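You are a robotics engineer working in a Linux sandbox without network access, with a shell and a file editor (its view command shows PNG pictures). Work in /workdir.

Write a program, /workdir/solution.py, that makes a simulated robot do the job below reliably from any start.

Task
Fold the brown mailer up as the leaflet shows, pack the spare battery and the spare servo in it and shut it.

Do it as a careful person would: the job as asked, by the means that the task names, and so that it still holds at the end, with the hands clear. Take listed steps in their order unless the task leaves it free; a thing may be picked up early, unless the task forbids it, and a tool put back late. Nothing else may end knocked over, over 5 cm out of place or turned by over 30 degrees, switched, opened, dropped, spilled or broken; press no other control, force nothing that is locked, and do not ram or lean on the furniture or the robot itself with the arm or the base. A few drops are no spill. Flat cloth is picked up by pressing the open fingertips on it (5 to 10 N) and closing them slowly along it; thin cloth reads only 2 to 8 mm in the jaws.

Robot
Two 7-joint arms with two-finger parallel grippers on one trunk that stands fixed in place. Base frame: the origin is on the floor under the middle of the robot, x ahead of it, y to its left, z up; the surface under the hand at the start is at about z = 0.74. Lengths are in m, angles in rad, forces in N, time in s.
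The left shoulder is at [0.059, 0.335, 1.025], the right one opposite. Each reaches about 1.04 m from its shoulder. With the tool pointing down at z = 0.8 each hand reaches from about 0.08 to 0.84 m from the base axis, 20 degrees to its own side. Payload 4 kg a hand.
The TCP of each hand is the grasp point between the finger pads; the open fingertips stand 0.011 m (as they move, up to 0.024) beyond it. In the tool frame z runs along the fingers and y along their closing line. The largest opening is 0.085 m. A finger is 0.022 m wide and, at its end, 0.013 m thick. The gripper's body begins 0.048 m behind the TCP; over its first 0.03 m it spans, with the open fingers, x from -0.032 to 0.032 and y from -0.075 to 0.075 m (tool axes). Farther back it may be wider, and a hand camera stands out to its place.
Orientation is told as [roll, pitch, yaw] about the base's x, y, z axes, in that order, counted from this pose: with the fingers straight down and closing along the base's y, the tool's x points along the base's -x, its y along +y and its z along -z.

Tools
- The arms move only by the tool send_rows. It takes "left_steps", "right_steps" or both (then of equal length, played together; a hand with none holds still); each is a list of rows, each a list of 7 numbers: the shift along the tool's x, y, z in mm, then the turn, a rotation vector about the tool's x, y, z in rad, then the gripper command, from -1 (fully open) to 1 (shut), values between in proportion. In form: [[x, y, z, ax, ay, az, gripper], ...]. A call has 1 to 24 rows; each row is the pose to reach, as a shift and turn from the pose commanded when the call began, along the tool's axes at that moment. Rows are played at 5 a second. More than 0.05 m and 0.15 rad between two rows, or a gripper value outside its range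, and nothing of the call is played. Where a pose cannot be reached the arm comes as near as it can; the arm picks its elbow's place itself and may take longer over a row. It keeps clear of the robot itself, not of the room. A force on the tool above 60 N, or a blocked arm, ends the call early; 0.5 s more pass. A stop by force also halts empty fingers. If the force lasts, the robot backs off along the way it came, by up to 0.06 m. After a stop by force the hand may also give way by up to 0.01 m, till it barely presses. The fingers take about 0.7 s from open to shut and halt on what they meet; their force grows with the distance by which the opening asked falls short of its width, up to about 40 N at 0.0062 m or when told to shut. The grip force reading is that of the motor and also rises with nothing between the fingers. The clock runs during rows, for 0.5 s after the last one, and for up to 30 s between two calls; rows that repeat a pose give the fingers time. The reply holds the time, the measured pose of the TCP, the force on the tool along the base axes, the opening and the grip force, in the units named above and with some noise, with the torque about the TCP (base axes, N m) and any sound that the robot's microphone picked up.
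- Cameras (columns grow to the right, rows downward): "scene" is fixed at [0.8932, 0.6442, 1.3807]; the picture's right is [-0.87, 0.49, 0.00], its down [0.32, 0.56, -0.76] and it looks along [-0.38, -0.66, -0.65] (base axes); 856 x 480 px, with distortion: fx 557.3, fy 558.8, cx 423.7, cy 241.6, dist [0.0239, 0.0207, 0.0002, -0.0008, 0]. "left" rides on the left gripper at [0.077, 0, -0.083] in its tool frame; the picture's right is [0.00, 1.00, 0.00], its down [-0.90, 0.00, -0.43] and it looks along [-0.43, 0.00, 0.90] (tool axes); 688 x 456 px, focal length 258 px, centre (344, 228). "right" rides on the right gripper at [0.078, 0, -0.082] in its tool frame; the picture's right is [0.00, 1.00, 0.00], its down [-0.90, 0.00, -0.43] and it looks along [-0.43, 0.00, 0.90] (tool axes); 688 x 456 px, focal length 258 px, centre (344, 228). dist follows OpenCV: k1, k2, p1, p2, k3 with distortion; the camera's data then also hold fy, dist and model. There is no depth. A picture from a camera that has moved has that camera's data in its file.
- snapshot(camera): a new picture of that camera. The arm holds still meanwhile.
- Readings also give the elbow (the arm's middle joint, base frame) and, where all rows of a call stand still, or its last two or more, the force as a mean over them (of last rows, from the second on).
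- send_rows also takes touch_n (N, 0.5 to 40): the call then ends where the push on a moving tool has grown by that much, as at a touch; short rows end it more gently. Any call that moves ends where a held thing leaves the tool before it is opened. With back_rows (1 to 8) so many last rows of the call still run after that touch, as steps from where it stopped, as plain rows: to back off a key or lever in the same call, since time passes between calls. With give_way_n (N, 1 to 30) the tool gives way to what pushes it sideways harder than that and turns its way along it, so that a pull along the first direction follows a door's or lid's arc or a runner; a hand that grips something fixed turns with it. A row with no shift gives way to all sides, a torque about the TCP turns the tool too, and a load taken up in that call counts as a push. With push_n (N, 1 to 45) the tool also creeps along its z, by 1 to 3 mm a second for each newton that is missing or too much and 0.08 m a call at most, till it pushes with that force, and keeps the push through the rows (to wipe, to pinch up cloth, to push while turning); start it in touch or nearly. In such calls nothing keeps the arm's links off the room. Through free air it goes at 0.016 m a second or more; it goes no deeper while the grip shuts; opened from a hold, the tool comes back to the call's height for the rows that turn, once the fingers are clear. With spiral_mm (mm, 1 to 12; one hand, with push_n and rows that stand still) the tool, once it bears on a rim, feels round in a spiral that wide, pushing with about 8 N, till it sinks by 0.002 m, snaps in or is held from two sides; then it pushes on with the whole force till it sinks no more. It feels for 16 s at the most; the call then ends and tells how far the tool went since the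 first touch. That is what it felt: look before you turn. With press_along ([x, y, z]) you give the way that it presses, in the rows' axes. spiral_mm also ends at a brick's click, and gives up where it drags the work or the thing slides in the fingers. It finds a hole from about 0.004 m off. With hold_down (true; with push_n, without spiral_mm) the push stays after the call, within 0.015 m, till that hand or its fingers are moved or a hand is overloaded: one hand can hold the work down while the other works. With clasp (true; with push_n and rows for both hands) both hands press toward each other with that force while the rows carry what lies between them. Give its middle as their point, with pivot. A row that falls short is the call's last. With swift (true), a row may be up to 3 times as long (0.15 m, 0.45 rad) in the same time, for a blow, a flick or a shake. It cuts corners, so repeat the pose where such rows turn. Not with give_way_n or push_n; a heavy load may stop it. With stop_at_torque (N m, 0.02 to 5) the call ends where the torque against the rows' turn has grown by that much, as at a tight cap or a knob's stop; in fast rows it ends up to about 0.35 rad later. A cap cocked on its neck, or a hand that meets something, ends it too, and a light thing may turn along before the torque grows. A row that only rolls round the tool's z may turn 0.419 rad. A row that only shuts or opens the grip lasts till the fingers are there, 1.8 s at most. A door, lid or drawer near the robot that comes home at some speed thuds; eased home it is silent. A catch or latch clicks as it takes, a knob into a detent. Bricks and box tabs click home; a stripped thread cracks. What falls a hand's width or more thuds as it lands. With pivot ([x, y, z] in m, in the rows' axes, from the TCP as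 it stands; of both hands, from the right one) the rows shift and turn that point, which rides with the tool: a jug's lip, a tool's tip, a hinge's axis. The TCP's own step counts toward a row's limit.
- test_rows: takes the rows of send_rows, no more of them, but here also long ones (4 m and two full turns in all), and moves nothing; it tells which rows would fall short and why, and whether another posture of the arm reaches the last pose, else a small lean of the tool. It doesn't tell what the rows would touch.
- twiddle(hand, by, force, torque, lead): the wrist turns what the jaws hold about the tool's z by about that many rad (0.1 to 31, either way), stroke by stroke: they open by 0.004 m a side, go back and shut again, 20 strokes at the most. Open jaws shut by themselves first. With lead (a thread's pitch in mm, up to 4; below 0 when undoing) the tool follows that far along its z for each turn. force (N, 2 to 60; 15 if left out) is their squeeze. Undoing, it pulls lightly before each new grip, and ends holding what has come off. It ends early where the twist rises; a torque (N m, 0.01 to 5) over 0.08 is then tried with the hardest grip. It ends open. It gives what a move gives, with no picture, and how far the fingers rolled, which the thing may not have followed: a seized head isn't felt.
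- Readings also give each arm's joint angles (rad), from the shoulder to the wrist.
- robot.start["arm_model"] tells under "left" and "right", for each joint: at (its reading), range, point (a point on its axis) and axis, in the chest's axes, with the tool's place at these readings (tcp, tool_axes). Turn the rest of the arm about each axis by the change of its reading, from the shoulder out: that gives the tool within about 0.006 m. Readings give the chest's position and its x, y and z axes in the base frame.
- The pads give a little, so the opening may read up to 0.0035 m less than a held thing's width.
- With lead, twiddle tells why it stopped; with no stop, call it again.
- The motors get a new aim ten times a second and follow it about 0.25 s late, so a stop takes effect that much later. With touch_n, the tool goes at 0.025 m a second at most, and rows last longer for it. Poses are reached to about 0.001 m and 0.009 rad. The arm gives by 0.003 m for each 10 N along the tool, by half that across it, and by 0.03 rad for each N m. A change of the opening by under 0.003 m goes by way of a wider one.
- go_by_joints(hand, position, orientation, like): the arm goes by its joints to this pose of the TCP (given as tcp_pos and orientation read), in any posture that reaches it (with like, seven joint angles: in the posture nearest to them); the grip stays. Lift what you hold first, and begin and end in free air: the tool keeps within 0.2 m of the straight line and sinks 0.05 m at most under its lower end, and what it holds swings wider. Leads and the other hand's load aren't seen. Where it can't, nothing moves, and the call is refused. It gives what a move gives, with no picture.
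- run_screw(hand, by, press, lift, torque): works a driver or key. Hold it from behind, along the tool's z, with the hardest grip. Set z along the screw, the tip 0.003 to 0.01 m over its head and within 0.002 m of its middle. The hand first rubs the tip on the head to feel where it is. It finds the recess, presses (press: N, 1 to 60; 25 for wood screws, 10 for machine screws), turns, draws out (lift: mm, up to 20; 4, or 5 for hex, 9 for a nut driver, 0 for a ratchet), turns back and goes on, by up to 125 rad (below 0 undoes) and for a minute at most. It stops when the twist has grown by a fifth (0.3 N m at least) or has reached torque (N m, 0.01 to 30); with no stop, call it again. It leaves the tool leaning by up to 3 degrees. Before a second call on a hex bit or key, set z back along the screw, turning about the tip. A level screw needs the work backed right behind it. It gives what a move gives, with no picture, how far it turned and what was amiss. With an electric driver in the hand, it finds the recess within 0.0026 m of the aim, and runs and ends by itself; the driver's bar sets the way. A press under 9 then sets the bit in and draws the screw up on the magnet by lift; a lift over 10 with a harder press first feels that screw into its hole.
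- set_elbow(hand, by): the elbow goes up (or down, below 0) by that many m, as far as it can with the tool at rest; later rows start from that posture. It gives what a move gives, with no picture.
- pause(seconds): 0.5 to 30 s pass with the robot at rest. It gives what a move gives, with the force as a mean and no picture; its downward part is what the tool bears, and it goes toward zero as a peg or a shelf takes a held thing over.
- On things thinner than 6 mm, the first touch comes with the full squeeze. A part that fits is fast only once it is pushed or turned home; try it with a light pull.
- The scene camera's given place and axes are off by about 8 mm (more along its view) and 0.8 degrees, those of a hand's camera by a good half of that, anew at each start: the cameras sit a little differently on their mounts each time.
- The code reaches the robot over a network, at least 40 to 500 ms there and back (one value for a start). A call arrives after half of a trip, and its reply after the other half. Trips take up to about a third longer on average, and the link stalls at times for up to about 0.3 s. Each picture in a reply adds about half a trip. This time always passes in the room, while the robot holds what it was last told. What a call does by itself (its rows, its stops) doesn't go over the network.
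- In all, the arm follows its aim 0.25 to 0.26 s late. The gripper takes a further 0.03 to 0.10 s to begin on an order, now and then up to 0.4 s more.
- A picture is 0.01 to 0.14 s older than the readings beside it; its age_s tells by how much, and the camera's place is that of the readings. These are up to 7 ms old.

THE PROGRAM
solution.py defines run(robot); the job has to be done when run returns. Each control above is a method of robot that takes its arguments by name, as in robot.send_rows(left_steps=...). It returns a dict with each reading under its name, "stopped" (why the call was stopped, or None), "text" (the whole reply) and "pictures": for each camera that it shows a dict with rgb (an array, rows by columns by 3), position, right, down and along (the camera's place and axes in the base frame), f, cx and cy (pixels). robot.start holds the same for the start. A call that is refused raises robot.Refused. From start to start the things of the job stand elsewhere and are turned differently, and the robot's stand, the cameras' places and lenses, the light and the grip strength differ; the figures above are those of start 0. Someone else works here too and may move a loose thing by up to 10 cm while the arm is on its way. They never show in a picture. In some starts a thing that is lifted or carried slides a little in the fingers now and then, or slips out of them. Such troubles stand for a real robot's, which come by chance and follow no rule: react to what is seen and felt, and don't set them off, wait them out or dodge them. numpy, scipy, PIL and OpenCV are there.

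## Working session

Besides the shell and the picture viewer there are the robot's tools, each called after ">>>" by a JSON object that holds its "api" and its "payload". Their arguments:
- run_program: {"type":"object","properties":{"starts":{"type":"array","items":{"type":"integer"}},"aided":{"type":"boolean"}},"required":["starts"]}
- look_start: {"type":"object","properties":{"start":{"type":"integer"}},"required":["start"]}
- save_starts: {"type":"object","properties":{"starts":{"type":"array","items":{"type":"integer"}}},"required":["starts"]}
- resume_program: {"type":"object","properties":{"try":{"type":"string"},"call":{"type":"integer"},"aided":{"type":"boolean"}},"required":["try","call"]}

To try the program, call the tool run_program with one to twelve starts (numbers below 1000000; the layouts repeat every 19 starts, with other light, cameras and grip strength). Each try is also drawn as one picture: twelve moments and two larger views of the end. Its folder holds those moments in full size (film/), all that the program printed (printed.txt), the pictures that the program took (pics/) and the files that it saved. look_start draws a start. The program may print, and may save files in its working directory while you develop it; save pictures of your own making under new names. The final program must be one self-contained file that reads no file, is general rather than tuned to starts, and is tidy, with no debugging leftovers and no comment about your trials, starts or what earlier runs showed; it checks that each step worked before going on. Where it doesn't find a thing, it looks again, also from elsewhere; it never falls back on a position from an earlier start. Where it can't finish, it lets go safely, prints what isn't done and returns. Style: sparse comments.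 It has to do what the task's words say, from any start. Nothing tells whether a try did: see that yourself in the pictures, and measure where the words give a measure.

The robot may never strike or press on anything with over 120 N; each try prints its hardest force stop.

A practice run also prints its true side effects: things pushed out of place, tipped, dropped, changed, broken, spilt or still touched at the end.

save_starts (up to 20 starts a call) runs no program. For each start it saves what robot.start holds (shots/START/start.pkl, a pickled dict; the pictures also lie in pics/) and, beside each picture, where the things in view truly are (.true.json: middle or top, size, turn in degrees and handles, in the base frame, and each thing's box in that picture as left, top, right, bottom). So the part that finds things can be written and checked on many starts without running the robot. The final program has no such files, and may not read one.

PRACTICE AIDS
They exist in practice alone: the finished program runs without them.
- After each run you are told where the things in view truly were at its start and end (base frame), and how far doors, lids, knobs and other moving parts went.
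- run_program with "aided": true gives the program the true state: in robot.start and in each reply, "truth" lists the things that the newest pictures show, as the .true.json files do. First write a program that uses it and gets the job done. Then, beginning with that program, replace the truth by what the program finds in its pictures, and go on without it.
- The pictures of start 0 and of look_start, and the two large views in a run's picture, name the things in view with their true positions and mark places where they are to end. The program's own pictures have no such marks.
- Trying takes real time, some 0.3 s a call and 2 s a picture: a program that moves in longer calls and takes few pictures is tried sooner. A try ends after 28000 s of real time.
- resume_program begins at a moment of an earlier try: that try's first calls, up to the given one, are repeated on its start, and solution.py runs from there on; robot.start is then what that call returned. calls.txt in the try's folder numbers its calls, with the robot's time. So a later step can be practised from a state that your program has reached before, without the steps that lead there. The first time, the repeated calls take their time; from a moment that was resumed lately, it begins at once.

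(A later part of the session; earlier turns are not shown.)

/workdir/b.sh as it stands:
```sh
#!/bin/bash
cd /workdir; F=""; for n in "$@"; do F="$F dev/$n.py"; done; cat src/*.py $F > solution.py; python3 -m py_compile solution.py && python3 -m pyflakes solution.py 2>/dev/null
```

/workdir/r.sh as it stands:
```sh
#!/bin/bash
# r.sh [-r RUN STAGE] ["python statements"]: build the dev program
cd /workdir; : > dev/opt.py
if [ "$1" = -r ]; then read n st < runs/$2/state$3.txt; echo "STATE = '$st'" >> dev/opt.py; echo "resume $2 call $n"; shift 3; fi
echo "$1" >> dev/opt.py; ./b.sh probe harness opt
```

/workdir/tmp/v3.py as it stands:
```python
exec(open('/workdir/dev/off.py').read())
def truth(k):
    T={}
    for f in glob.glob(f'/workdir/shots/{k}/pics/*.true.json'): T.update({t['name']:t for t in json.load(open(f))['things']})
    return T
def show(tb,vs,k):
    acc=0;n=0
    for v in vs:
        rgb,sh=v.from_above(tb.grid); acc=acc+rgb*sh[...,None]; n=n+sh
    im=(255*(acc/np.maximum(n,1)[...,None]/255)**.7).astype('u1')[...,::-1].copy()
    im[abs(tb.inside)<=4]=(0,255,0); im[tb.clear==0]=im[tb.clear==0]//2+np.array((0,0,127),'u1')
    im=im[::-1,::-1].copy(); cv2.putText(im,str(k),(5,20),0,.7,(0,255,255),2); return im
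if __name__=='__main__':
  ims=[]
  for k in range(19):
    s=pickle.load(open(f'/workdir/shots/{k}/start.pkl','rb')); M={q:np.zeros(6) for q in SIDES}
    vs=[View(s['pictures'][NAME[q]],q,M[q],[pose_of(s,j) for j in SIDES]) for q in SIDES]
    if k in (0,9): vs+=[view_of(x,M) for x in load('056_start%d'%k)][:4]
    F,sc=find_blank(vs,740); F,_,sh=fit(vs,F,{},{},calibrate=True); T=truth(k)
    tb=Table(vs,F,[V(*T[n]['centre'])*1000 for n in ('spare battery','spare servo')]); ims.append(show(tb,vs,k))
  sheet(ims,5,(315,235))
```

```bash
cd /workdir; cat src/f_poses.py src/g_bench.py
```

```text
def swung(out, a, up=Z):
    return out * cosd(a) + up * sind(a)


def bulge(R, direction, points=TIP):
    return float((points @ R.T @ direction).max())


def against(hinge, out, a, length, inset, R):
    """Shut fingers on the outer side of a flap at angle a, their end `inset` from its free edge."""
    along, normal, axis = swung(out, a), swung(out, a - 90), np.cross(out, Z)
    edge, finger = hinge + length * along + 1.5 * normal, unit(R[:, 2] - axis * (R[:, 2] @ axis))
    if finger @ normal > 0:
        aside = np.cross(axis, finger)
        return put(edge + inset * finger + aside * bulge(R, -aside), R)
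    return put(edge - inset * along + normal * bulge(R, -normal), R)


def under(hinge, out, a, length, R):
    return against(hinge, out, a, length, np.interp(a, [0, 45, 70], [10, 12, 15]), R)


def ear_pose(s, end, wall, a):
    """Shut fingers on the outer face of the ear of the front (end -1) or back (end 1) wall."""
    keys = EAR_HAND[end]
    R = hand(*[np.interp(a, keys[0], values) for values in keys[1:]], s)
    wall += np.interp(a, [0, 20, 70, 120], [0, 4, 4, 0 if end < 0 else -8])
    inward = swung(end * Y, wall + 90)
    normal = swung(s * X, a - 90, inward)
    spot = V(s * 75, end * 46.5, 1.5) + 25 * swung(end * Y, wall) + 28 * swung(s * X, a, inward)
    return put(spot + normal * (1.5 + bulge(R, -normal, np.vstack([TIP, TIP - 12 * Z]))), R)


def ear_view(s):
    return put((s * 150, -80, 110), hand(270, 20, -5, s))


def ear_grip(s, back, gap, away=0):
    turn = rot(X, back - 90)
    R = turn @ hand(270, 0, -20, s)
    return opened(put(V(s * 75, 46.5, 1.5) + turn @ V(0, -19, 27) - R[:, 2] * away, R), gap)


def side_pose(s, outer, top, inner, inset, lean):
    """Shut fingers on the outer face of the inner wall."""
    hinge = V(s * 78.3, 0, 1.5) + 53 * swung(s * X, outer) + 6.9 * swung(s * X, outer + top)
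    pose = against(hinge, s * X, outer + top + inner, 50.8, inset, hand(270, lean, -10, s))
    return shifted(pose, 0, 0, max(0, .5 + bulge(pose[1], -Z) - pose[0][2] - 24 * pose[1][2, 2]))


def iron_pose(s, top, lean, force):
    """The fingertips' end on the ridge over the top strip, pressing with that force."""
    normal = swung(s * X, 90 - lean)
    ridge = V(s * 78.3, 0, 54.5) + 6.9 * swung(s * X, 90 + top) + 3 * normal
    return put(ridge - force * normal * V(.8, 0, .4), hand(270, lean, -8, s))


def straddle(s, outer, height, lean, gap):
    """The open hand over a side wall, the end of its outer pad on the outer wall."""
    R, gap = hand(270, lean, -10, s), 4 * round(gap / 4)
    spot = V(s * 78.3, 0, 1.5) + height * swung(s * X, outer) + 1.5 * swung(s * X, outer - 90)
    return put(spot, R, gap, (0, np.sign(R[0, 1]) * s * gap / 2))


def lid_axes(back, lid):
    return V(0, 46.5, 1.5) + 53.1 * swung(Y, back), swung(Y, back + lid), swung(Y, back + lid + 90)


def wing_pose(s, back, lid, a):
    """One finger of the open hand on a wing, the other behind the lid."""
    hinge, along, inward = lid_axes(back, lid)
    R = rot(X, back - 90) @ hand(0, 68, 0, s)
    finger, normal = np.sign(R[:, 1] @ inward), swung(s * X, a - 90, inward)
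    spot = hinge + 50 * along + s * 67.3 * X + 31 * swung(s * X, a, inward)
    spot += normal * (1.5 + bulge(R, -normal, FINGER * (1, finger, 1)))
    gap = 4 * round((44 if a < 85 else (spot - hinge) @ inward - 1.5 + np.interp(a, [85, 110], [12, 0])) / 4)
    return put(spot, R, gap, (0, finger * (gap / 2 + 3)))


def tuck_grip(back, lid, tuck, gap, away=0):
    hinge, along, inward = lid_axes(back, lid)
    R = rot(X, back + lid + tuck - 90) @ hand(0, 72)
    return opened(put(hinge + 89.5 * along + 32 * X + 28 * swung(along, tuck, inward) - R[:, 2] * away, R), gap)


def corner_pose(back, slope, inset, tilt, gap):
    """The open hand over the corner of lid and tuck, the end of its rear pad on the lid."""
    hinge, along, inward = lid_axes(back, slope - back)
    R, gap = rot(X, tilt) @ hand(180, 20), 4 * round(gap / 4)
    return put(hinge + (89.5 - inset) * along - 1.5 * inward + 32 * X, R, gap, (-11, np.sign(R[1, 1]) * gap / 2))


def corner_key(slope, tuck):
    """The numbers for corner_pose at which the front pad bends the tuck to this angle."""
    span = -25 * X - 1.5 * Z - 28 * swung(X, tuck) - 1.5 * swung(X, tuck - 90)
    return slope, 25, wrap(slope + np.degrees(np.arctan2(span[2], span[0]))), norm(span)


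FINGER = np.array([(s * x, y, z) for x, y, z in ((11, -3, 0), (11, 3.5, 0), (7.5, 10, -6)) for s in SIDES])
# Ear angles, and the hand's heading and leans at each.
EAR_HAND = {1: ([0, 40, 80, 120, 160], [178, 145, 105, 90, 90], [47, 45, 35, 30, 28], [-3, -14, -24, -25, -25]),
            -1: ([0, 60, 160], [270, 270, 270], [20, 20, 12], [-5, -8, -6])}


class Bench:
    """The two hands, and what their cameras last told about the table, the mailer and the items."""

    def __init__(self, robot):
        self.arms = Arms(robot)
        self.mount = {s: np.zeros(6) for s in SIDES}
        self.z, self.frame, self.table = 740., None, None
        self.angles, self.doubt, self.items, self.packed, self.holding = {}, {}, {}, {}, {}

    def view(self, s):
        picture = self.arms.robot.snapshot(camera=NAME[s])['pictures'][NAME[s]]
        return View(picture, s, self.mount[s], [self.arms.pose(k) for k in SIDES])

    def views_from(self, x, y, apart, height, heading):
        self.arms.reach({s: (V(x, y - s * apart, self.z + height), hand(s * heading), 85) for s in SIDES})
        return [self.view(s) for s in SIDES]

    def survey(self):
        """Finds the flat blank and the items, maps the table and corrects the cameras' mounts."""
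        y = self.arms.aim[LEFT][0][1] / 4 + self.arms.aim[RIGHT][0][1] / 4
        views = self.views_from(350, y, 190, 350, 180) + self.views_from(510, y, 170, 300, 0)
        frame, score = find_blank(views, self.z)
        check(score > .15, 'the flat mailer was not found')
        views += self.views_from(*frame.to_base((0, 50, 0))[:2], 120, 200, -90)
        self.frame, _, share = fit(views, frame, {}, {}, spans=(14, 14, 8, 5, 3, 3), calibrate=True)
        check(min(fit([view], self.frame, {}, {}, spans=(2,))[2] for view in views[-2:]) > .6, 'the mailer has moved')
        s = self.nearer_hand(self.frame.origin)
        self.arms.reach({s: put(self.frame.to_base((0, 30, 25)), hand(-s * 90)), -s: shifted(self.arms.aim[-s], 0, s * 80, 0)})
        check(self.arms.play({s: [shifted(self.arms.aim[s], 0, 0, -45)]}, step=2, touch_n=3), 'the table was not felt')
        self.arms.wait(.5)
        self.z = self.arms.tip(s)[2] - 3
        self.arms.lift(s)
        self.frame = fit(views, Frame(*self.frame.origin[:2], self.frame.yaw, self.z), {}, {}, calibrate=True)[0]
        self.find_items(views)
        self.table = Table(views, self.frame, list(self.items.values()))

    def find_items(self, views):
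        for item in ITEMS.keys() - self.packed.keys():
            spot = find_item(views, item, self.frame)
            if spot is None:
                spot = find_item(views + self.views_from(400, 0, 220, 350, 90), item, self.frame)
            check(spot is not None, f'the {item} was not found')
            self.items[item] = spot

    def overview(self, unsure=()):
        """Looks at the mailer from high above."""
        self.let_go()
        x, y, _ = self.frame.origin
        self.rise(230)
        views = self.views_from(np.clip(x + 40, 430, 520), np.clip(y, -60, 100), 150, 290, 0)
        self.locate(views, dict(unsure))
        return views

    def inspect(self, *sides, unsure):
        """Looks at the upper parts of the box from the front and the side."""
        self.reach({s: put((s * 165, -80, 190), hand(0, 45, 0, s), 85) for s in sides})
        self.look(unsure=unsure)

    def look(self, *sides, unsure=()):
        self.locate([self.view(s) for s in sides or SIDES], dict(unsure))

    def locate(self, views, unsure):
        """Updates the frame and the angles. `unsure` gives the ranges of the creases that may be anywhere."""
        known = ~BLANK.beyond(unsure)
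        spread = {name: 5 for name, a in self.angles.items() if a and name[0] != 'top'}
        frame, angles, share = fit(views, self.frame, self.angles, spread, known)
        if share < .5:
            again = fit(views, search(views, self.frame, self.angles, known), self.angles, spread, known)
            frame, angles, share = again if again[2] > share + .1 else (frame, angles, share)
        check(share > .3, 'the mailer is not in sight')
        for k, (name, (low, high)) in enumerate(unsure.items()):
            panels = BLANK.beyond([name]) & ~BLANK.beyond(list(unsure)[k + 1:])
            angles[name] = max(sweep(low, high, 2), key=lambda a: sum(
                view.support(frame, {**angles, name: a}, panels) for view in views))
            spread[name] = 3
        if unsure:
            frame, angles, _ = fit(views, frame, angles, spread, spans=(6, 4, 3))
        self.frame, self.angles = frame, angles

    def angle(self, *names):
        return [self.angles.get(name, 0) for name in names]

    def nearer_hand(self, point):
        return min(SIDES, key=lambda s: norm(point - self.arms.chain[s].shoulder))

    def reach(self, goals, top=0):
        self.arms.reach({s: self.frame.pose(pose) for s, pose in goals.items()}, self.z + top)

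    def arrive(self, goals, top=0, unsure=()):
        """Brings the hands to poses at the mailer and makes sure that it is still there."""
        before = self.frame
        self.reach(goals, top)
        self.look(unsure=unsure)
        check(self.frame.apart(before) < 20, 'the mailer has moved')

    def move(self, s, poses, step=25):
        stopped = self.arms.play({s: [self.frame.pose(pose) for pose in poses]}, step)
        check(not stopped, f'the {NAME[s]} hand was stopped ({stopped})')

    def nudge(self, s, *by):
        self.arms.play({s: [shifted(self.arms.aim[s], *self.frame.R @ V(*by))]})

    def rise(self, height):
        low = [s for s in SIDES if self.arms.tip(s)[2] < self.z + height - 5]
        if low:
            self.arms.play({s: [shifted(self.arms.aim[s], 0, 0, self.z + height - self.arms.tip(s)[2])] for s in low}, 40)

    def let_go(self, *sides, by=70):
        for s in sides or SIDES:
            if s in self.holding:
                self.arms.lift(s, by=by, gap=self.holding.pop(s))

    def hold_flat(self, s, spot, R, force, bias, other, top):
        """Presses the blank on the table, leaning against the push that is to come."""
        pose = put((*spot, bulge(R, -Z) + 5), R)
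        self.arrive({s: shifted(pose, 0, 0, 35), -s: other}, top)
        self.holding[s] = None
        self.move(s, [shifted(pose, 0, 0, 12), shifted(pose, 0, 0, 3), pose])
        self.arms.bear(s, force)
        if any(bias):
            self.arms.bear(s, force, .8 * (self.frame.R @ V(*bias, 0) + self.arms.force(s) * (1, 1, 0)))

    def hold_front(self, s, other, place):
        """Pinches the front wall, takes the mailer to its place by it and presses it down."""
        def pinch(z, gap):
            return opened(put((s * 42, -46.5 - 40 * cosd(self.angles['front']), z), hand(0, 20, 0, s)), gap)

        if s in self.holding:
            return self.arrive({-s: other})
        self.let_go(-s)
        self.arrive({s: pinch(85, 26), -s: shifted(other, -s * 40, 0, 30)}, 150)
        self.holding[s] = 26
        self.move(s, [pinch(75, 26), pinch(35, 26), pinch(35, 26), pinch(35, 0), pinch(35, 0)])
        check(self.arms.gap(s) < 8, 'the front wall was not pinched')
        if self.frame.apart(place) > 20:
            self.frame = place
            self.reach({-s: shifted(other, -s * 40, 0, 80)})
            self.move(s, [pinch(35, 0)] * 2, 10)
        self.arms.bear(s, 25)
        self.arrive({-s: other})

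    def hold_rim(self, s, other):
        """Presses on top of a side wall."""
        def rim(above):
            return put((s * 79.8, -15, 58.5 + above), hand(0, 15, -20, s), 0, (-4, 0))

        if s in self.holding:
            return self.arrive({-s: other})
        self.let_go(-s)
        self.arrive({s: rim(25), -s: other}, 150)
        self.holding[s] = None
        self.move(s, [rim(6), rim(2)])
        self.arms.bear(s, 35)
        self.look()
```

```bash
cd /workdir; cat src/h_job.py
```

```text
class Job(Bench):
    def lay_out(self):
        self.survey()
        self.places = self.table.work_places(self.arms.chain)

    def pick(self, item, top):
        """Grips the item. Returns the hand, the item's offset from the grip along the fingers' width, and the grip."""
        spot = self.items[item]
        s = self.nearer_hand(spot)
        R = hand(180 - s * 80)
        self.arms.reach({s: put(spot + 110 * Z - 45 * R[:, 0], R, 70)}, self.z + top)
        found = find_grip(self.view(s), item, spot)
        check(found, f'the {item} has moved')
        grip, offset = found
        if abs(wrap(grip.yaw - 90 - (180 - s * 80))) > 90:
            grip, offset = grip.moved(0, 0, 180), -offset
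        width = ITEMS[item].width
        pose = grip.pose(opened(put((0, 0, 5.5), hand(-90, 0, -8)), width + 22))
        self.arms.reach({s: shifted(pose, 0, 0, 22)})
        self.holding[s] = width + 22
        check(not self.arms.play({s: [pose]}, step=5, touch_n=5), f'a finger came down on the {item}')
        self.arms.play({s: [opened(pose, gap) for gap in (width + 6, width, 0, 0)]})
        check(self.arms.gap(s) > 10, f'the {item} was not gripped')
        return s, offset, grip

    def put_down(self, s, item, pose):
        """Lowers the held item till it rests, opens a little and draws back."""
        self.arms.play({s: [shifted(pose, 0, 0, 14)]})
        check(self.arms.gap(s) > 10, f'the {item} slipped out')
        self.holding[s] = gap = self.arms.gap(s) + 10
        self.arms.play({s: [shifted(pose, 0, 0, -1)]}, step=3, touch_n=4)
        free = opened(self.arms.aim[s], gap)
        self.arms.play({s: [free] * 3 + [shifted(free, *-free[1][:, 2] * d) for d in (6, 20, 75)]})
        del self.holding[s]

    def clear_way(self, taken):
        """Sets aside an item that lies in the area taken, if there is one."""
        room = self.table.distance(~taken)
        for item, spot in self.items.items():
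            if self.table.at(room, spot) < 38:
                others = [p for other, p in self.items.items() if other != item]
                place = self.table.parking(taken, spot, others, self.arms.chain[self.nearer_hand(spot)])
                if self.table.at(room, place) < self.table.at(room, spot) + 12:
                    continue
                top = 230 if self.angles else 35
                s, offset, grip = self.pick(item, top)
                pose = shifted(self.arms.aim[s], *(place - grip.to_base((0, offset, 0)))[:2], 0)
                self.arms.play({s: self.arms.glide(s, shifted(pose, 0, 0, 25), self.z + top + 24)})
                self.put_down(s, item, pose)
                return True
        return False

    def herd(self, stage):
        """Clasps the blank between two fingertips and slides it to the place for this stage."""
        goal, filling = self.places[stage], BLANK.filling({}, 8)
        near_half = np.vstack([filling[filling[:, 1] < 100], [(s * x, y, 0) for s in SIDES for x, y in FINGER_ROOM]])
        outline = near_half if stage else np.vstack([filling, [(-140, 68, 0), (140, 68, 0), (0, 265, 0)]])
        for _ in range(9):
            self.find_items(self.overview())
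            route = self.table.route(self.frame, goal, outline)
            later = [] if stage else self.table.route(goal, self.places[1], near_half)
            taken = self.table.mask([f.to_base(outline) for f in route] + [f.to_base(near_half) for f in later])
            if self.clear_way(self.table.grown(taken, 6)):
                continue
            if self.frame.apart(goal) < 8:
                return
            route, clasp = max((self.clasp(route, ends) for ends in CLASPS[stage]), key=lambda c: len(c[0]))
            check(len(route) > 1, 'the mailer is out of reach')
            before = self.frame
            self.arrive({s: clasp(s, 9, 45) for s in SIDES}, 80 + 70 * stage)
            close = [(7, 15), (7, 4), (7, .3), (3, .3), (0, .3), (-2, .3), (-2, .3)]
            stopped = self.arms.play({s: [self.frame.pose(clasp(s, *k)) for k in close]
                                      + [f.pose(clasp(s, -2, .3)) for f in route[1:] + route[-1:]] for s in SIDES})
            if stopped:
                self.arms.lift(*SIDES)
                self.frame = before
                raise Failed('the hands were stopped while sliding the mailer: ' + stopped)
            self.frame = route[-1]
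            self.arms.play({s: [self.frame.pose(clasp(s, *k)) for k in ((0, .3), (4, 1), (6, 10), (6, 90))] for s in SIDES})
            self.look()
            if self.frame.apart(goal) < 8:
                return
        raise Failed('the mailer did not get to its place')

    def clasp(self, route, ends):
        """As much of the route as the hands can follow at these two edges, and their poses there."""
        ends = sorted((V(*end, 0) for end in ends), key=lambda end: self.frame.to_base(end)[1])
        spot, out = dict(zip(SIDES, ends)), dict(zip(SIDES, (unit(ends[0] - ends[1]), unit(ends[1] - ends[0]))))

        def within_reach(frame):
            tips = {s: frame.to_base(spot[s] + 11 * out[s] + 24 * Z) for s in SIDES}
            return (frame.R @ out[LEFT])[1] > cosd(58) and all(
                250 < self.arms.chain[s].stretch(tip, DOWN) < 715 and tip[0] > 190 for s, tip in tips.items())

        route = list(itertools.takewhile(within_reach, route))

        def pose(s, play, z):
            middle = route[len(route) // 2]
            bearing = middle.R.T @ (middle.to_base(spot[s]) - self.arms.chain[s].shoulder)
            camera = out[s] * np.sign(out[s] @ bearing)
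            return put(spot[s] + (11 + play) * out[s] + z * Z, hand(np.degrees(np.arctan2(camera[1], camera[0]))))

        return route, pose

    def pry(self, s, hinge, out, length, R, overlap, limit):
        """Lifts a flat flap by friction on its cut edge, so that it stays a little bent."""
        def pose(a, radius, z):
            return put(V(*hinge, z) + radius * swung(out, a) + 11 * out, R)

        self.reach({s: pose(0, length + 5, 14)})
        push = [(5, 4), (5, .5), (2, 0), (0, -1), (-3, -2), (-.7 * overlap, -3), (-overlap, -3.5), (-overlap, -3.5)]
        self.move(s, [pose(0, length + d, z) for d, z in push])
        self.move(s, [pose(a, length - overlap, min(a, 30) / 10 - 3.5) for a in (2, 4, 6, *sweep(9, limit, 4), limit)])
        away = pose(limit - 5, length + 10, 0)
        self.move(s, [pose(limit, length - overlap / 2, 0), pose(limit, length + 2, 0), away, shifted(away, *20 * out + 25 * Z)])

    def first_hand(self):
        return -self.nearer_hand(self.places[0].to_base((0, 236, 0)))

    def raise_front(self):
        s, R, hinge = self.first_hand(), hand(90), V(0, -46.5, 1.5)
        self.doubt = {'front': (0, 100)} if self.angles else {}
        if self.frame.apart(self.places[0]) > 20:
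            self.herd(0)
        self.hold_flat(-s, (-s * 28, 28), hand(135, -20, 26, s), 35, (0, -5), put((-s * 28, -125, 70), R), 120)
        self.look(unsure=self.doubt)
        self.doubt = {'front': (0, 100)}
        if self.angle('front')[0] < 14:
            self.pry(s, (-s * 28, -46.5), -Y, 52, R, 9, 55)
            self.look(unsure={'front': (0, 46)})
            check(self.angles['front'] > 12, 'the front wall did not lift')
        arc = [under(hinge + s * 36 * X, -Y, a, 52, R) for a in sweep(self.angles['front'], 150, 10)]
        self.move(s, [shifted(arc[0], 0, y, z) for y, z in ((-22, 10), (-20, 0), (-8, 0))] + arc + arc[-1:])
        self.arms.wait(8)
        self.move(s, [under(hinge + s * 36 * X, -Y, a, 52, R) for a in (140, 128, 116, *sweep(104, 70, 6))])
        self.arms.lift(s)
        self.let_go()
        self.angles.update({'front': 86, ('front ear', RIGHT): -10, ('front ear', LEFT): -10})
        self.look(unsure={'front': (0, 110)})
        check(self.angles['front'] > 76, 'the front wall did not stay up')

    def raise_back(self):
        s, self.doubt = -self.first_hand(), {'back': (0, 100), 'tuck': (0, 80)}
        if self.angle('back')[0] > 50:
            return
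        if self.frame.apart(self.places[0]) > 25:
            self.herd(0)
        check(self.angle('back')[0] < 15, 'the back wall stands too low to work on and too high to grip')
        if self.angle('tuck')[0] < 35:
            self.bend_tuck(s)

        def grip(a, gap=0):
            R = hand(0, 0, -np.interp(a, [60, 135], [0, 15]), -s)
            radius = np.interp(a, [0, 30], [142.6, 144.6])
            return opened(put(V(s * 10, 46.5, 1.5) + radius * swung(Y, a) - 20.5 * R[:, 2], R), gap)

        self.hold_flat(-s, (-s * 160, 0), hand(90, 28, 0, -s), 30, (0, 0), shifted(grip(0, 56), 0, 11, 60), 140)
        self.look()
        self.holding[s] = 56
        self.move(s, [shifted(grip(0, gap), 0, y, 0) for y, gap in ((11, 56), (6, 42), (2, 28), (0, 14), (0, 0), (0, 0), (0, 0))])
        self.move(s, [grip(a) for a in sweep(4, 137, 6)])
        self.arms.wait(6)
        self.move(s, [grip(a) for a in sweep(130, 80, 8)] + [grip(80, gap) for gap in (20, 40, 60, 60)] + [shifted(grip(80, 60), 0, 0, 60)])
        del self.holding[s]
        self.let_go()
        self.angles.update(back=78, lid=1, tuck=6)
        self.overview({'back': (0, 100)})
        check(self.angles['back'] > 50, 'the back wall did not stay up')

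    def bend_tuck(self, s):
        """Stands the tuck up, to give the fingers something to take the back by."""
        R, hinge = hand(-90, -5, 0, -s), V(s * 15, 189.1, 1.5)
        self.reach({s: put((s * 60, 255, 160), hand(-90))}, 150)
        self.hold_flat(-s, (-s * 25, 155), hand(-62, 15, -30, -s), 30, (0, 4), put((s * 30, 260, 120), hand(-90)), 150)
        self.look()
        if self.angle('tuck')[0] < 14:
            self.pry(s, hinge[:2], Y, 47, hand(-90), 9, 48)
            self.look(unsure={'tuck': (0, 46)})
            check(self.angles['tuck'] > 10, 'the tuck did not lift')
        arc = [under(hinge, Y, a, 47, R) for a in sweep(self.angles['tuck'], 105, 9)]
        back = [under(hinge, Y, a, 47, R) for a in sweep(95, 45, 10)]
        self.move(s, [shifted(arc[0], 0, y, z) for y, z in ((14, 10), (12, 0), (5, 0))] + arc + arc[-1:])
        self.move(s, back + [shifted(back[-1], 0, 10, z) for z in (10, 60)])
        self.look(unsure={'tuck': (0, 80)})
        self.let_go(by=100)
        check(self.angles['tuck'] > 32, 'the tuck did not stay up')

    def fold_ear(self, s, end):
        wall = 'back' if end > 0 else 'front'
        ear = wall + ' ear', s
        self.doubt = {'back': (45, 95), ear: (-30, 120)}
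        self.hold_front(-s, ear_view(s), self.places[1])

        def pose(a):
            return ear_pose(s, end, self.angles[wall], a)

        start = np.clip(self.angle(ear)[0], -25, 40)
        behind = shifted(pose(start), 0, end * 8, 0)
        self.reach({s: shifted(behind, s * 45, 0, 45)})
        self.move(s, [shifted(behind, s * 25, 0, 5), behind] + [pose(a) for a in (*sweep(start, 160, 12), 160)])
        self.arms.wait(5)
        self.move(s, [pose(a) for a in sweep(150, 80, 8)] + [shifted(pose(75), s * x, 0, z) for x, z in ((10, 0), (45, 40), (55, 70))])
        self.angles[ear] = 90
        self.look(unsure=self.doubt)
        check(self.angles[ear] > 70, f'the {NAME[s]} {ear[0]} did not stay in')

    def roll_side(self, s):
        ears = {(wall + ' ear', s): (40, 120) for wall in ('front', 'back')}
        self.doubt = {'back': (45, 95), ('outer', s): (0, 96), ('inner', s): (0, 100)}
        self.hold_front(-s, ear_view(s), self.places[1])
        if self.angle(('outer', s))[0] < 30:
            self.look(unsure=ears)
            for end, a in zip((-1, 1), self.angle(*ears)):
                if a < 78:
                    self.fold_ear(s, end)
            self.raise_side(s)
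        self.iron(s)
        if self.angles['back'] < 78:
            self.hold_back(-s)
        self.lock(s)

    def raise_side(self, s):
        outer, top, inner = ('outer', s), ('top', s), ('inner', s)
        self.doubt = {'back': (45, 95), outer: (0, 96), inner: (0, 100)}
        self.angles[top] = 0
        if self.angle(inner)[0] < 16:
            self.arrive({s: put((s * 205, -26, 80), hand(180, 0, 0, s))})
            self.pry(s, (s * 133, -26), s * X, 55.3, hand(180, 0, 0, s), 8, 61)
            self.look(unsure={inner: (0, 50)})
            check(self.angles[inner] > 12, f'the {NAME[s]} side did not lift')
        o, i = self.angle(outer, inner)
        keys = [(o, 0, i, 15, 15), (o + 3, 4, i + 15, 17, 17), (o + 22, 7, i + 17, 18, 20), (60, 7, i + 17, 17, 16),
                (93, 10, i + 17, 15, 12), (92, 15, 95, 14, 12)]
        path = [side_pose(s, *key) for key in keyed(keys, 7)]
        self.reach({s: shifted(path[0], s * 15, 0, 30)})
        self.move(s, [shifted(path[0], s * x, 0, 0) for x in (15, 5)] + path)
        self.arms.wait(1)
        self.move(s, [shifted(path[-1], s * x, 0, z) for x, z in ((0, 12), (5, 26), (15, 42), (35, 58), (65, 66), (95, 60))])
        self.angles[top] = 3
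        self.look(unsure={outer: (0, 80), inner: (0, 80)})
        check(self.angles[outer] > 30, f'the {NAME[s]} side did not stay up')

    def iron(self, s):
        """Creases the top strip, which is too narrow to fold along with the inner wall."""
        o, t, i = self.angle(('outer', s), ('top', s), ('inner', s))
        path = [side_pose(s, *key) for key in keyed([(o, t, i, 45, 30), (90, t + 3, i + 3, 45, 30)], 8)]
        keys = (10, 30, 5), (20, 30, 12), (35, 28, 18), (55, 20, 22), (75, 8, 26), (92, 0, 30)
        self.reach({s: shifted(path[0], s * 15, 0, 0)})
        self.move(s, path + [iron_pose(s, *key) for key in keys for _ in range(3)])
        self.arms.wait(6)
        self.move(s, [shifted(iron_pose(s, 90, 0, 0), s * x, 0, z) for x, z in ((0, 2), (4, 10), (12, 22), (20, 40), (20, 55))])
        self.angles['top', s] = 52
        self.look(unsure={'back': (45, 95)})

    def hold_back(self, s):
        """Holds the back wall upright by its ear, so that the other ear lies wholly inside the side wall."""
        self.let_go(s)
        self.arrive({s: ear_grip(s, self.angles['back'], 28, 50)})
        back = self.angles['back']
        self.holding[s] = 26
        self.move(s, [ear_grip(s, back, gap) for gap in (28, 28, 0, 0)])
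        self.move(s, [shifted(ear_grip(s, a, 0), 0, 0, -3) for a in (*sweep(back, 88, 5), 88)])
        self.angles['back'] = 88
        self.look(unsure={'back': (45, 95)})
        check(self.angles['back'] > 80, 'the back wall did not come upright')

    def lock(self, s):
        """Swings the inner wall down between the open fingers and drags its tab into the slot."""
        keys = [(45, 44, 32, 44), (70, 44, 27, 44), (91, 45, 18, 40), (91, 37, 10, 38), (91, 30, 4, 32), (91, 26, 0, 24),
                (91, 27, 0, 20), (91, 28, 0, 16), (91, 29, 0, 12), (91, 31, 0, 8), (91, 31, 0, 4)]
        path = [straddle(s, *key) for key in keyed(keys, 7)]
        self.holding[s] = 30
        self.move(s, [shifted(path[0], s * x, 0, z) for x, z in ((10, 55), (5, 25), (3, 10))] + path)
        for height in 25, 19, 13:
            if 'click' not in self.arms.heard:
                self.move(s, [straddle(s, 91, height, 0, 4)])
        clicked = 'click' in self.arms.heard
        self.let_go(s)
        if clicked:
            seat = put((s * 75, 0, 61), hand(270, 0, -10, s))
            self.move(s, [shifted(seat, 0, 0, 25), shifted(seat, 0, 0, 12), shifted(seat, 0, 0, 3), seat])
            self.arms.bear(s, 25)
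            self.arms.lift(s)
            self.angles.update({('outer', s): 90, ('top', s): 90, ('inner', s): 90})
        self.let_go()
        self.look(unsure={'back': (45, 95), ('outer', s): (30, 96)})
        check(self.angles['outer', s] > 84, f'the {NAME[s]} side did not lock')

    def settle(self):
        """Takes the box to the place where both hands can get at its lid."""
        if self.frame.apart(self.places[2]) > 25:
            self.hold_front(LEFT, put((170, -40, 130), hand(0, 10)), self.places[2])
            self.let_go()

    def pack(self, item):
        self.settle()
        if not self.peer_in(item):
            self.find_items(self.overview())
        if item in self.packed:
            return
        start = self.frame.from_base(self.items[item])
        slot = -np.sign(sum(self.packed.values()) or self.nearer_hand(self.items[item]))
        self.reach({s: put((s * 200, -30, 230), hand(90, 0, 0, s), 85) for s in SIDES})
        s, offset, _ = self.pick(item, 230)
        pose = put((slot * 27, 8 - offset, 12.5), hand(-90, -slot * 12, -8))
        above = shifted(pose, *-70 * pose[1][:, 2])
        self.reach({s: shifted(above, np.clip(start[0], -190, 190) - above[0][0], -10, 0)})
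        check(self.arms.gap(s) > 10, f'the {item} slipped out')
        self.look(-s)
        self.items[item] = self.frame.to_base((slot * 27, 8, 15))
        self.reach({s: above})
        self.put_down(s, item, self.frame.pose(pose))
        self.peer_in(item)
        check(item in self.packed, f'the {item} does not lie well in the box')

    def peer_in(self, item):
        """Whether the item is in the box. It counts as packed if it leaves room for the wings and the tuck."""
        if norm(self.items[item] - self.frame.origin) > 90:
            return False
        s = self.nearer_hand(self.frame.origin)
        self.reach({s: put((-s * 55, -15, 175), hand(0, 0, 0, s)), -s: put((-s * 260, -30, 200), hand(90, 0, 0, -s), 85)})
        views = [self.view(k) for k in (s, -s)]
        self.locate(views, {})
        found = find_grip(views[0], item, self.frame.to_base((0, 0, 15)))
        if found:
            grip, offset = found
            self.items[item] = grip.to_base((0, offset, 12))
            corners = self.frame.from_base(grip.to_base([(i * 15, offset + j * 22, 0) for i in SIDES for j in SIDES]))
            if abs(corners[:, 0]).max() < 60 and corners[:, 1].min() > -32:
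                self.packed[item] = corners[:, 0].mean()
        return bool(found)

    def fold_wing(self, s):
        self.doubt = {('wing', s): (0, 120)}
        self.settle()
        self.hold_rim(-s, shifted(wing_pose(s, *self.angle('back', 'lid'), 0), s * 60, 10, 20))
        back, lid = self.angle('back', 'lid')
        start, inward = wing_pose(s, back, lid, 0), lid_axes(back, lid)[2]
        keys = (back, lid, 0), (back + 1, 8, 12), (back + 1, 12, 40), (back + 1, 9, 75), (back, 4, 100), (back, 0, 130), (back, 0, 163)
        self.move(s, [shifted(start, s * 60, 10, 0), shifted(start, *s * 30 * X - 10 * inward), shifted(start, *-10 * inward)]
                  + [wing_pose(s, *key) for key in keyed(keys, 8)])
        self.arms.wait(6)
        path = [wing_pose(s, back, 0, a) for a in (152, 140, 128, 116, 108, 101, 95, 89, 83, 77, 70)]
        self.move(s, path + [shifted(path[-1], s * 50, 0, 20)])
        self.angles['wing', s] = 95
        self.inspect(s, unsure=self.doubt)
        check(self.angles['wing', s] > 84, f'the {NAME[s]} wing did not stay in')

    def fold_tuck(self):
        self.doubt = {'tuck': (0, 90)}
        self.settle()
        self.hold_rim(LEFT, tuck_grip(*self.angle('back', 'lid', 'tuck'), 40, 90))
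        back, lid, tuck = self.angle('back', 'lid', 'tuck')
        self.move(RIGHT, [tuck_grip(back, lid, tuck, 40, 55)] + [tuck_grip(back, lid, tuck, gap) for gap in (40, 20, 0, 0)]
                  + [tuck_grip(back, lid, a, 0) for a in sweep(tuck, 100, 7)])
        self.arms.wait(3)
        self.move(RIGHT, [tuck_grip(back, lid, a, 0) for a in sweep(93, 62, 7)]
                  + [tuck_grip(back, lid, 55, gap) for gap in (16, 32, 32)] + [tuck_grip(back, lid, 55, 32, 90)])
        self.angles['tuck'] = 53
        self.inspect(RIGHT, unsure=self.doubt)
        check(self.angles['tuck'] > 35, 'the tuck did not stay bent')

    def shut_lid(self):
        self.doubt = {'lid': (0, 100), 'tuck': (30, 100)}
        self.settle()
        self.hold_rim(LEFT, put((130, 0, 260), hand(180, 20), 80))
        back, lid = self.angle('back', 'lid')
        keys = [(back + lid, 15, 0, 80), (115, 20, -6, 80), (145, 25, -14, 80), (145, 25, -13, 56), corner_key(144, 75),
                corner_key(143, 95), corner_key(143, 113), corner_key(158, 113), (158, 25, 15, 48), (170, 28, 5, 52), (184, 30, 0, 56)]
        if back + lid > 115:
            keys[:2] = [(back + lid, 25, -14, 80)]
        path = [corner_pose(back, *key) for pair in zip(keys, keys[1:]) for key in keyed(pair, 6)]
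        self.reach({RIGHT: shifted(path[0], 0, 8, 70)})
        self.move(RIGHT, [shifted(path[0], 0, 8, 0)] + path)
        self.arms.wait(8)
        self.move(RIGHT, [shifted(path[-1], 0, 0, z) for z in (3, 6, 9, 12, 16, 24, 40, 80)])
        self.let_go()
        self.arms.wait(3)
        self.angles.update(back=91, lid=91, tuck=88)
        self.inspect(*SIDES, unsure={'lid': (0, 94)})
        check(self.angles['back'] + self.angles['lid'] > 172, 'the lid did not stay shut')

    def recover(self):
        """Frees both hands and finds the mailer again."""
        for s in SIDES:
            self.arms.sync(s)
            self.holding.setdefault(s, None)
        self.let_go()
        if self.table:
            self.overview(self.doubt)

    def stages(self):
        return [('finding the things', self.lay_out), ('the front wall', self.raise_front), ('the back wall', self.raise_back),
                ('moving the mailer back', self.herd, 1),
                *[('an ear', self.fold_ear, s, end) for s in SIDES for end in (-1, 1)],
                ('the left side', self.roll_side, LEFT), ('the right side', self.roll_side, RIGHT),
                *[('packing the ' + item, self.pack, item) for item in ITEMS],
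                ('the left wing', self.fold_wing, LEFT), ('the tuck', self.fold_tuck), ('the right wing', self.fold_wing, RIGHT),
                ('shutting the lid', self.shut_lid)]

    def attempt(self, name, stage, *args):
        self.doubt = {}
        for tries in range(4):
            try:
                if tries:
                    self.recover()
                stage(*args)
                return True
            except (Failed, self.arms.robot.Refused) as trouble:
                print(f'{name}: {trouble}')
        return False


# Pairs of opposite edges to clasp: on the flat blank, and once its back stands.
CLASPS = [[((117, 68), (-117, 68)), ((28, 236), (28, -98.5))], [((189, 24), (-189, 24))]]
FINGER_ROOM = (225, -26), (215, 0), (215, 24), (150, 75), (150, -75)


def run(robot):
    job = Job(robot)
    stages = job.stages()
    while stages and job.attempt(*stages[0]):
        stages.pop(0)
    if stages:
        job.let_go()
        job.rise(230)
        print('Not done: ' + ', '.join(stage[0] for stage in stages))
    else:
        print('The mailer is folded, packed and shut.')
```

```bash
cd /workdir; cat dev/harness.py dev/probe.py dev/off.py tmp/v7.py tmp/lk.py tmp/ed.py; ls runs | tail -8
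```

```text
import sys, traceback, zlib, base64, copy
TN = {'front': 'front wall', 'back': 'back wall', 'lid': 'lid', 'tuck': 'tuck flap'}
for _s in SIDES:
    for _a, _b in (('front ear', 'front ear'), ('back ear', 'back ear'), ('outer', 'outer wall'), ('top', 'wall top'), ('inner', 'inner wall'), ('wing', 'lid wing')): TN[_a, _s] = NAME[_s] + ' ' + _b
def short(n): return n[:2].upper() if isinstance(n, str) else NAME[n[1]][0] + ''.join(w[0] for w in n[0].split()).upper()
PIV = {'back wall': (0, 46.5), 'front wall': (0, -46.5), 'left outer wall': (-78.3, 0), 'right outer wall': (78.3, 0), 'brown mailer': (0, 0)}
def true_state(T):
    ang = {k: T[n]['now'] for k, n in TN.items() if n in T}
    if 'brown mailer' not in T: return None, ang
    yaw = T['brown mailer']['yaw']; R = rot(Z, yaw)[:2, :2]
    o = np.mean([V(*T[n].get('pivot', T[n]['centre'])[:2]) * 1000 - R @ p for n, p in PIV.items() if n in T], 0)
    return Frame(*o, yaw, 740), ang
OVERRIDE = True; STOP_AT = None; STATE = None
def fresh(spy, n): return {t['name'].replace('brown mailer ', ''): t for s in spy.shots[-n:] for t in s['truth'] or []}
def where():
    f = sys._getframe(2); out = []
    while f and len(out) < 2:
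        if f.f_code.co_name not in ('look', 'arrive', 'move', 'reach', 'attempt', 'run', 'play', 'locate'): out.append('%s:%d' % (f.f_code.co_name, f.f_lineno))
        f = f.f_back
    return out[0] if out else ''
class DevJob(Job):
    looks = []
    def locate(self, views, unsure):
        spy = self.arms.robot; T = fresh(spy, len(views)); F, A = true_state(T); bad = None; t0 = time.process_time()
        self.looks.append(dict(shots=list(range(len(spy.shots) - len(views), len(spy.shots))), frame=(*self.frame.origin[:2], self.frame.yaw, self.z), angles=dict(self.angles), unsure=unsure, mount=copy.deepcopy(self.mount), where=where(), tag=spy.tag))
        pickle.dump(self.looks, open('looks.pkl', 'wb'))
        try: Job.locate(self, views, unsure)
        except Failed as e: bad = e
        msg = '  look%d n=%d %s %s' % (len(self.looks) - 1, spy.n, where(), bad or '')
        if F: msg += ' (%.0f %.0f %.0f) err %.1f %.1f %.1f' % (*F.origin[:2], F.yaw, *F.from_base(self.frame.origin)[:2], wrap(self.frame.yaw - F.yaw)) + (' TILT %s' % T['brown mailer']['tilt'] if T['brown mailer']['tilt'] > 1 else '')
        else: msg += ' est (%.0f %.0f %.0f)' % (*self.frame.origin[:2], self.frame.yaw); A = A or {k: self.angles[k] for k in unsure if k in self.angles}
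        msg += ' | ' + ' '.join('%s%s=%.0f' % ('?' * (k in unsure), short(k), a) + ('[%.0f]' % self.angles.get(k, 0) if abs(a - self.angles.get(k, 0)) > (3 if k in unsure else 8) else '') for k, a in A.items() if abs(a) > 1.5 or k in unsure or abs(self.angles.get(k, 0)) > 8)
        if OVERRIDE and F:
            if bad or F.apart(self.frame) > 4.5: self.frame = F; msg += ' FRAME!'
            for k, a in A.items():
                if abs(a - self.angles.get(k, 0)) > (6 if k in unsure or k == 'back' else 12): self.angles[k] = a; msg += ' %s!' % short(k)
        elif bad: log(msg); raise bad
        log(msg)
    def find_items(self, views):
        try: Job.find_items(self, views)
        except Failed as e:
            log('  ITEMS', e)
            if not OVERRIDE: raise
        T = fresh(self.arms.robot, len(views)); msg = '  items'
        for k in sorted(ITEMS.keys() - self.packed.keys()):
            t = T.get('spare ' + k)
            if t:
                c = V(*t['centre']) * 1000; e = norm((self.items.get(k, c + 999) - c)[:2]); msg += ' %s %s m%s yaw %.0f tilt %s err %.0f' % (k, c, self.frame.from_base(c)[:2], wrap(t['yaw'] - self.frame.yaw), t['tilt'], e)
                if e > 20 and OVERRIDE: self.items[k] = V(*c[:2], self.z + 12); msg += ' ITEM!'
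            else: msg += ' %s %s' % (k, self.items.get(k))
        log(msg)
    def pick(self, item, top):
        s, offset, grip = r = Job.pick(self, item, top); t = fresh(self.arms.robot, 1).get('spare ' + item)
        log('  picked', item, NAME[s], 'gap %.1f' % self.arms.gap(s), t and ('err', grip.from_base(V(*t['centre']) * 1000)[:2] - (0, offset), wrap(grip.yaw - t['yaw'])))
        return r
    def peer_in(self, item):
        n = len(self.looks); r = Job.peer_in(self, item); t = fresh(self.arms.robot, 2).get('spare ' + item)
        if len(self.looks) > n: log('  peer', item, r, self.packed, self.frame.from_base(self.items[item]), t and (self.frame.from_base(V(*t['centre']) * 1000), wrap(t['yaw'] - self.frame.yaw), t['tilt']))
        return r
    def attempt(self, name, stage, *args):
        spy = self.arms.robot; spy.tag = name + str(list(args)); k = [x[1:] for x in self.stages()].index((stage, *args))
        log('== %d %s call %d t=%.0f' % (k, spy.tag, spy.moved, spy.last['clock']))
        st = {a: b for a, b in self.__dict__.items() if a != 'arms'}; st['frame'] = self.frame and (*self.frame.origin[:2], self.frame.yaw, self.z)
        st['places'] = [(*f.origin[:2], f.yaw, self.z) for f in getattr(self, 'places', [])]
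        st['table'] = self.table and (self.table.inside.astype('i2'), self.table.clear.astype('i2')); st['aim'] = self.arms.aim
        open('state%d.txt' % k, 'w').write('%d %s' % (spy.moved, base64.b64encode(zlib.compress(pickle.dumps((k, st)))).decode()))
        if k == STOP_AT: return False
        ok = Job.attempt(self, name, stage, *args)
        if k == 0 and ok: log('  z %.1f' % self.z, 'places', [f.origin[:2] for f in self.places], 'mount', self.mount)
        return ok
_play = Arms.play
def play(self, paths, step=25, **o):
    r = _play(self, paths, step, **o); f = {s: self.force(s) for s in SIDES}
    if r and 'as was asked' not in r or self.heard or max(norm(f[s]) for s in paths) > 4 and 'push_n' not in o:
        log('     n=%d %s' % (self.robot.n, where()), ' '.join('%s%s g%.0f' % (NAME[s][0], f[s].round(), self.gap(s)) for s in SIDES if norm(f[s]) > 2.5), (r or '')[:60], self.heard)
    return r
Arms.play = play
def print(*a): log('!!', *a); builtins.print(*a)
def run(robot):
    job = DevJob(Spy(robot)); stages = job.stages()
    if STATE:
        k, st = pickle.loads(zlib.decompress(base64.b64decode(STATE))); stages = stages[k:]; job.arms.aim = st.pop('aim')
        tb = Table.__new__(Table); tb.grid = table_grid(st['z'], 4); tb.inside, tb.clear = (x.astype('f4') for x in st['table'])
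        job.__dict__.update(st, frame=Frame(*st['frame']), places=[Frame(*p) for p in st['places']], table=tb)
    try:
        while stages and job.attempt(*stages[0]): stages.pop(0)
    except Exception: log(traceback.format_exc()); raise
    job.let_go(); job.arms.robot.snapshot(camera='scene'); T = job.arms.robot.T
    log('END', 'not done: ' + stages[0][0] if stages else 'DONE', 't=%.0f' % job.arms.robot.last['clock'], ' '.join('%s=%.0f' % (short(k), a) for k, a in true_state(T)[1].items()))
import builtins, pickle, time
np.set_printoptions(precision=1, suppress=True, linewidth=200)
def log(*a):
    with open('log.txt', 'a') as f: builtins.print(*a, file=f)
class Spy:
    "dev only: records replies, truth and the hands' poses per picture"
    def __init__(s, robot): s.r = robot; s.start = robot.start; s.Refused = robot.Refused; s.last = robot.start; s.shots = []; s.T = {}; s.n = 0; s.moved = 0; s.tag = ''; s.note(robot.start)
    def note(s, r):
        for t in r.get('truth') or []: s.T[t['name'].replace('brown mailer ', '')] = dict(t, at=s.last['clock'])
    def __getattr__(s, name):
        def call(**kw):
            r = getattr(s.r, name)(**kw); s.n += 1
            if name == 'snapshot':
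                s.note(r); cam = kw['camera']
                s.shots.append(dict(cam=cam, n=s.n, tag=s.tag, truth=r.get('truth'), pic={k: v for k, v in r['pictures'][cam].items() if k != 'rgb'},
                                    reply={k: v for k, v in s.last.items() if k not in ('pictures', 'text', 'truth', 'arm_model')}))
                pickle.dump(s.shots, open('shots.pkl', 'wb'))
            else:
                s.last = r; s.moved = s.n if name == "send_rows" else s.moved
                open('replies.txt', 'a').write('--- %d %s %s %s\n%s\n' % (s.n, s.tag, name, {k: (len(v) if k.endswith('steps') else v) for k, v in kw.items()}, r['text']))
            return r
        return call
import glob,pickle,json,os,sys,time
for f in sorted(glob.glob('/workdir/src/*.py')): exec(compile(open(f).read(),f,'exec'))
np.set_printoptions(precision=1,suppress=True,linewidth=200)
def pose_of(reply,s):
    a=Arms.__new__(Arms); a.reply=reply; return a.pose(s)
def load(run):
    d=glob.glob('/workdir/runs/'+run)[0]; S=pickle.load(open(d+'/shots.pkl','rb')); fs=[f for f in sorted(glob.glob(d+'/pics/*.png'),key=lambda f:int(os.path.basename(f).split('_')[0])) if not os.path.basename(f).startswith('000')]
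    for s,f in zip(S,fs[-len(S):]): s['file']=f; assert s['cam'] in f
    return S
def view_of(s,mounts):
    side=RIGHT if s['cam']=='right' else LEFT
    return View(dict(s['pic'],rgb=cv2.imread(s['file'])[...,::-1]),side,mounts[side],[pose_of(s['reply'],k) for k in SIDES])
def overlay(v,F,ang,k=1):
    im=cv2.resize(np.ascontiguousarray((255*(v.rgb[...,::-1]/255)**.8).astype('u1')),None,fx=k,fy=k); im[cv2.resize(v.room,None,fx=k,fy=k)==0,0]=120
    p,a,o,free,uv,n=v.edges(F,ang)
    for q,f in zip(uv,free): cv2.circle(im,tuple(np.round((q+.5)*k-.5).astype(int)),1,(0,255,0) if f else (255,0,255),-1)
    return im
def sheet(ims,cols=3,size=(516,342)):
    ims=[cv2.resize(i,size,interpolation=cv2.INTER_AREA) for i in ims]
    while len(ims)%cols: ims.append(ims[0]*0)
    cv2.imwrite('/workdir/tmp/a.png',np.vstack([np.hstack(ims[i:i+cols]) for i in range(0,len(ims),cols)]))
def thing(T,n): return next((t for t in T if t['name']==n),None)
__name__='x'
exec(open('/workdir/tmp/v3.py').read())
ims=[]
for run in sys.argv[1:]:
    S=load(run); M={q:np.zeros(6) for q in SIDES}; vs=[view_of(s,M) for s in S[:6]]
    F,sc=find_blank(vs[:4],740); F,_,sh=fit(vs,F,{},{},spans=(14,14,8,5,3,3),calibrate=True)
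    it=[find_item(vs,n,F) for n in ITEMS]; tb=Table(vs,F,it); im=cv2.resize(show(tb,vs,run[4:]),None,fx=2,fy=2)
    k=int(run.split('start')[1])%19; st=pickle.load(open(f'/workdir/shots/{k}/start.pkl','rb')); P=tb.work_places({q:Chain(st,q) for q in SIDES})
    for f,c,m in zip(P,((255,0,0),(0,255,255)),(999,100)):
        for p in tb.cells(f.to_base(BLANK.points[BLANK.points[:,1]<m])): cv2.circle(im,(int(im.shape[1]-p[1]*2),int(im.shape[0]-p[0]*2)),1,c,-1)
    print(run,[f.origin[:2] for f in P]); ims.append(im)
sheet(ims,4,(420,313))
"lk.py RUN look..: overlay of truth/estimate on the views of these looks"
exec(open('/workdir/dev/off.py').read()); src=open('/workdir/dev/harness.py').read(); exec(src[:src.index('OVERRIDE =')])
import functools
@functools.lru_cache(None)
def data(run): return load(run),pickle.load(open(glob.glob('/workdir/runs/'+run)[0]+'/looks.pkl','rb'))
def case(run,k):
    S,L=data(run); l=L[k]; vs=[view_of(S[i],l['mount']) for i in l['shots']]
    T={t['name'].replace('brown mailer ',''):t for i in l['shots'] for t in S[i]['truth'] or []}
    b=Bench.__new__(Bench); b.frame=Frame(*l['frame']); b.angles=dict(l['angles']); b.z=l['frame'][3]
    return b,vs,l,true_state(T)
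if __name__=='__main__':
    ims=[]
    for a in sys.argv[1:]:
        run,k=a.split(':'); b,vs,l,(F,A)=case(run,int(k))
        try: b.locate(vs,l['unsure'])
        except Failed as e: print(e)
        print(a,l['where'],{short(k):(round(b.angles[k]),A.get(k)) for k in l['unsure']})
        ims+=[overlay(v,b.frame,b.angles) for v in vs]
    sheet(ims,2,(688,456)) if len(ims)<=4 else sheet(ims,4,(430,285))
def edit(f,*pairs):
    import glob
    p=glob.glob('/workdir/src/%s*.py'%f)[0] if len(f)==1 else f; s=open(p).read()
    for a,b in zip(pairs[::2],pairs[1::2]):
        if isinstance(a,tuple):
            i=s.index(a[0]); j=s.index(a[1],i); s=s[:i]+b+s[j:]
        else:
            assert s.count(a)==1,(s.count(a),a); s=s.replace(a,b)
    open(p,'w').write(s)
054_start18
055_start18
056_start0
056_start9
057_start0
057_start16
057_start18
057_start5
```

```bash
cd /workdir; ./r.sh ""; python3 tmp/v7.py 057_start0 057_start5 057_start16 057_start18
```

```text
057_start0 [array([420., -50.]), array([485., -30.]), array([445.,  10.])]
057_start5 [array([410.,  30.]), array([450.,  10.]), array([440.,  10.])]
057_start16 [array([405.,  20.]), array([450.,  10.]), array([440.,  10.])]
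057_start18 [array([335.,  20.]), array([450.,  10.]), array([440.,  10.])]
```

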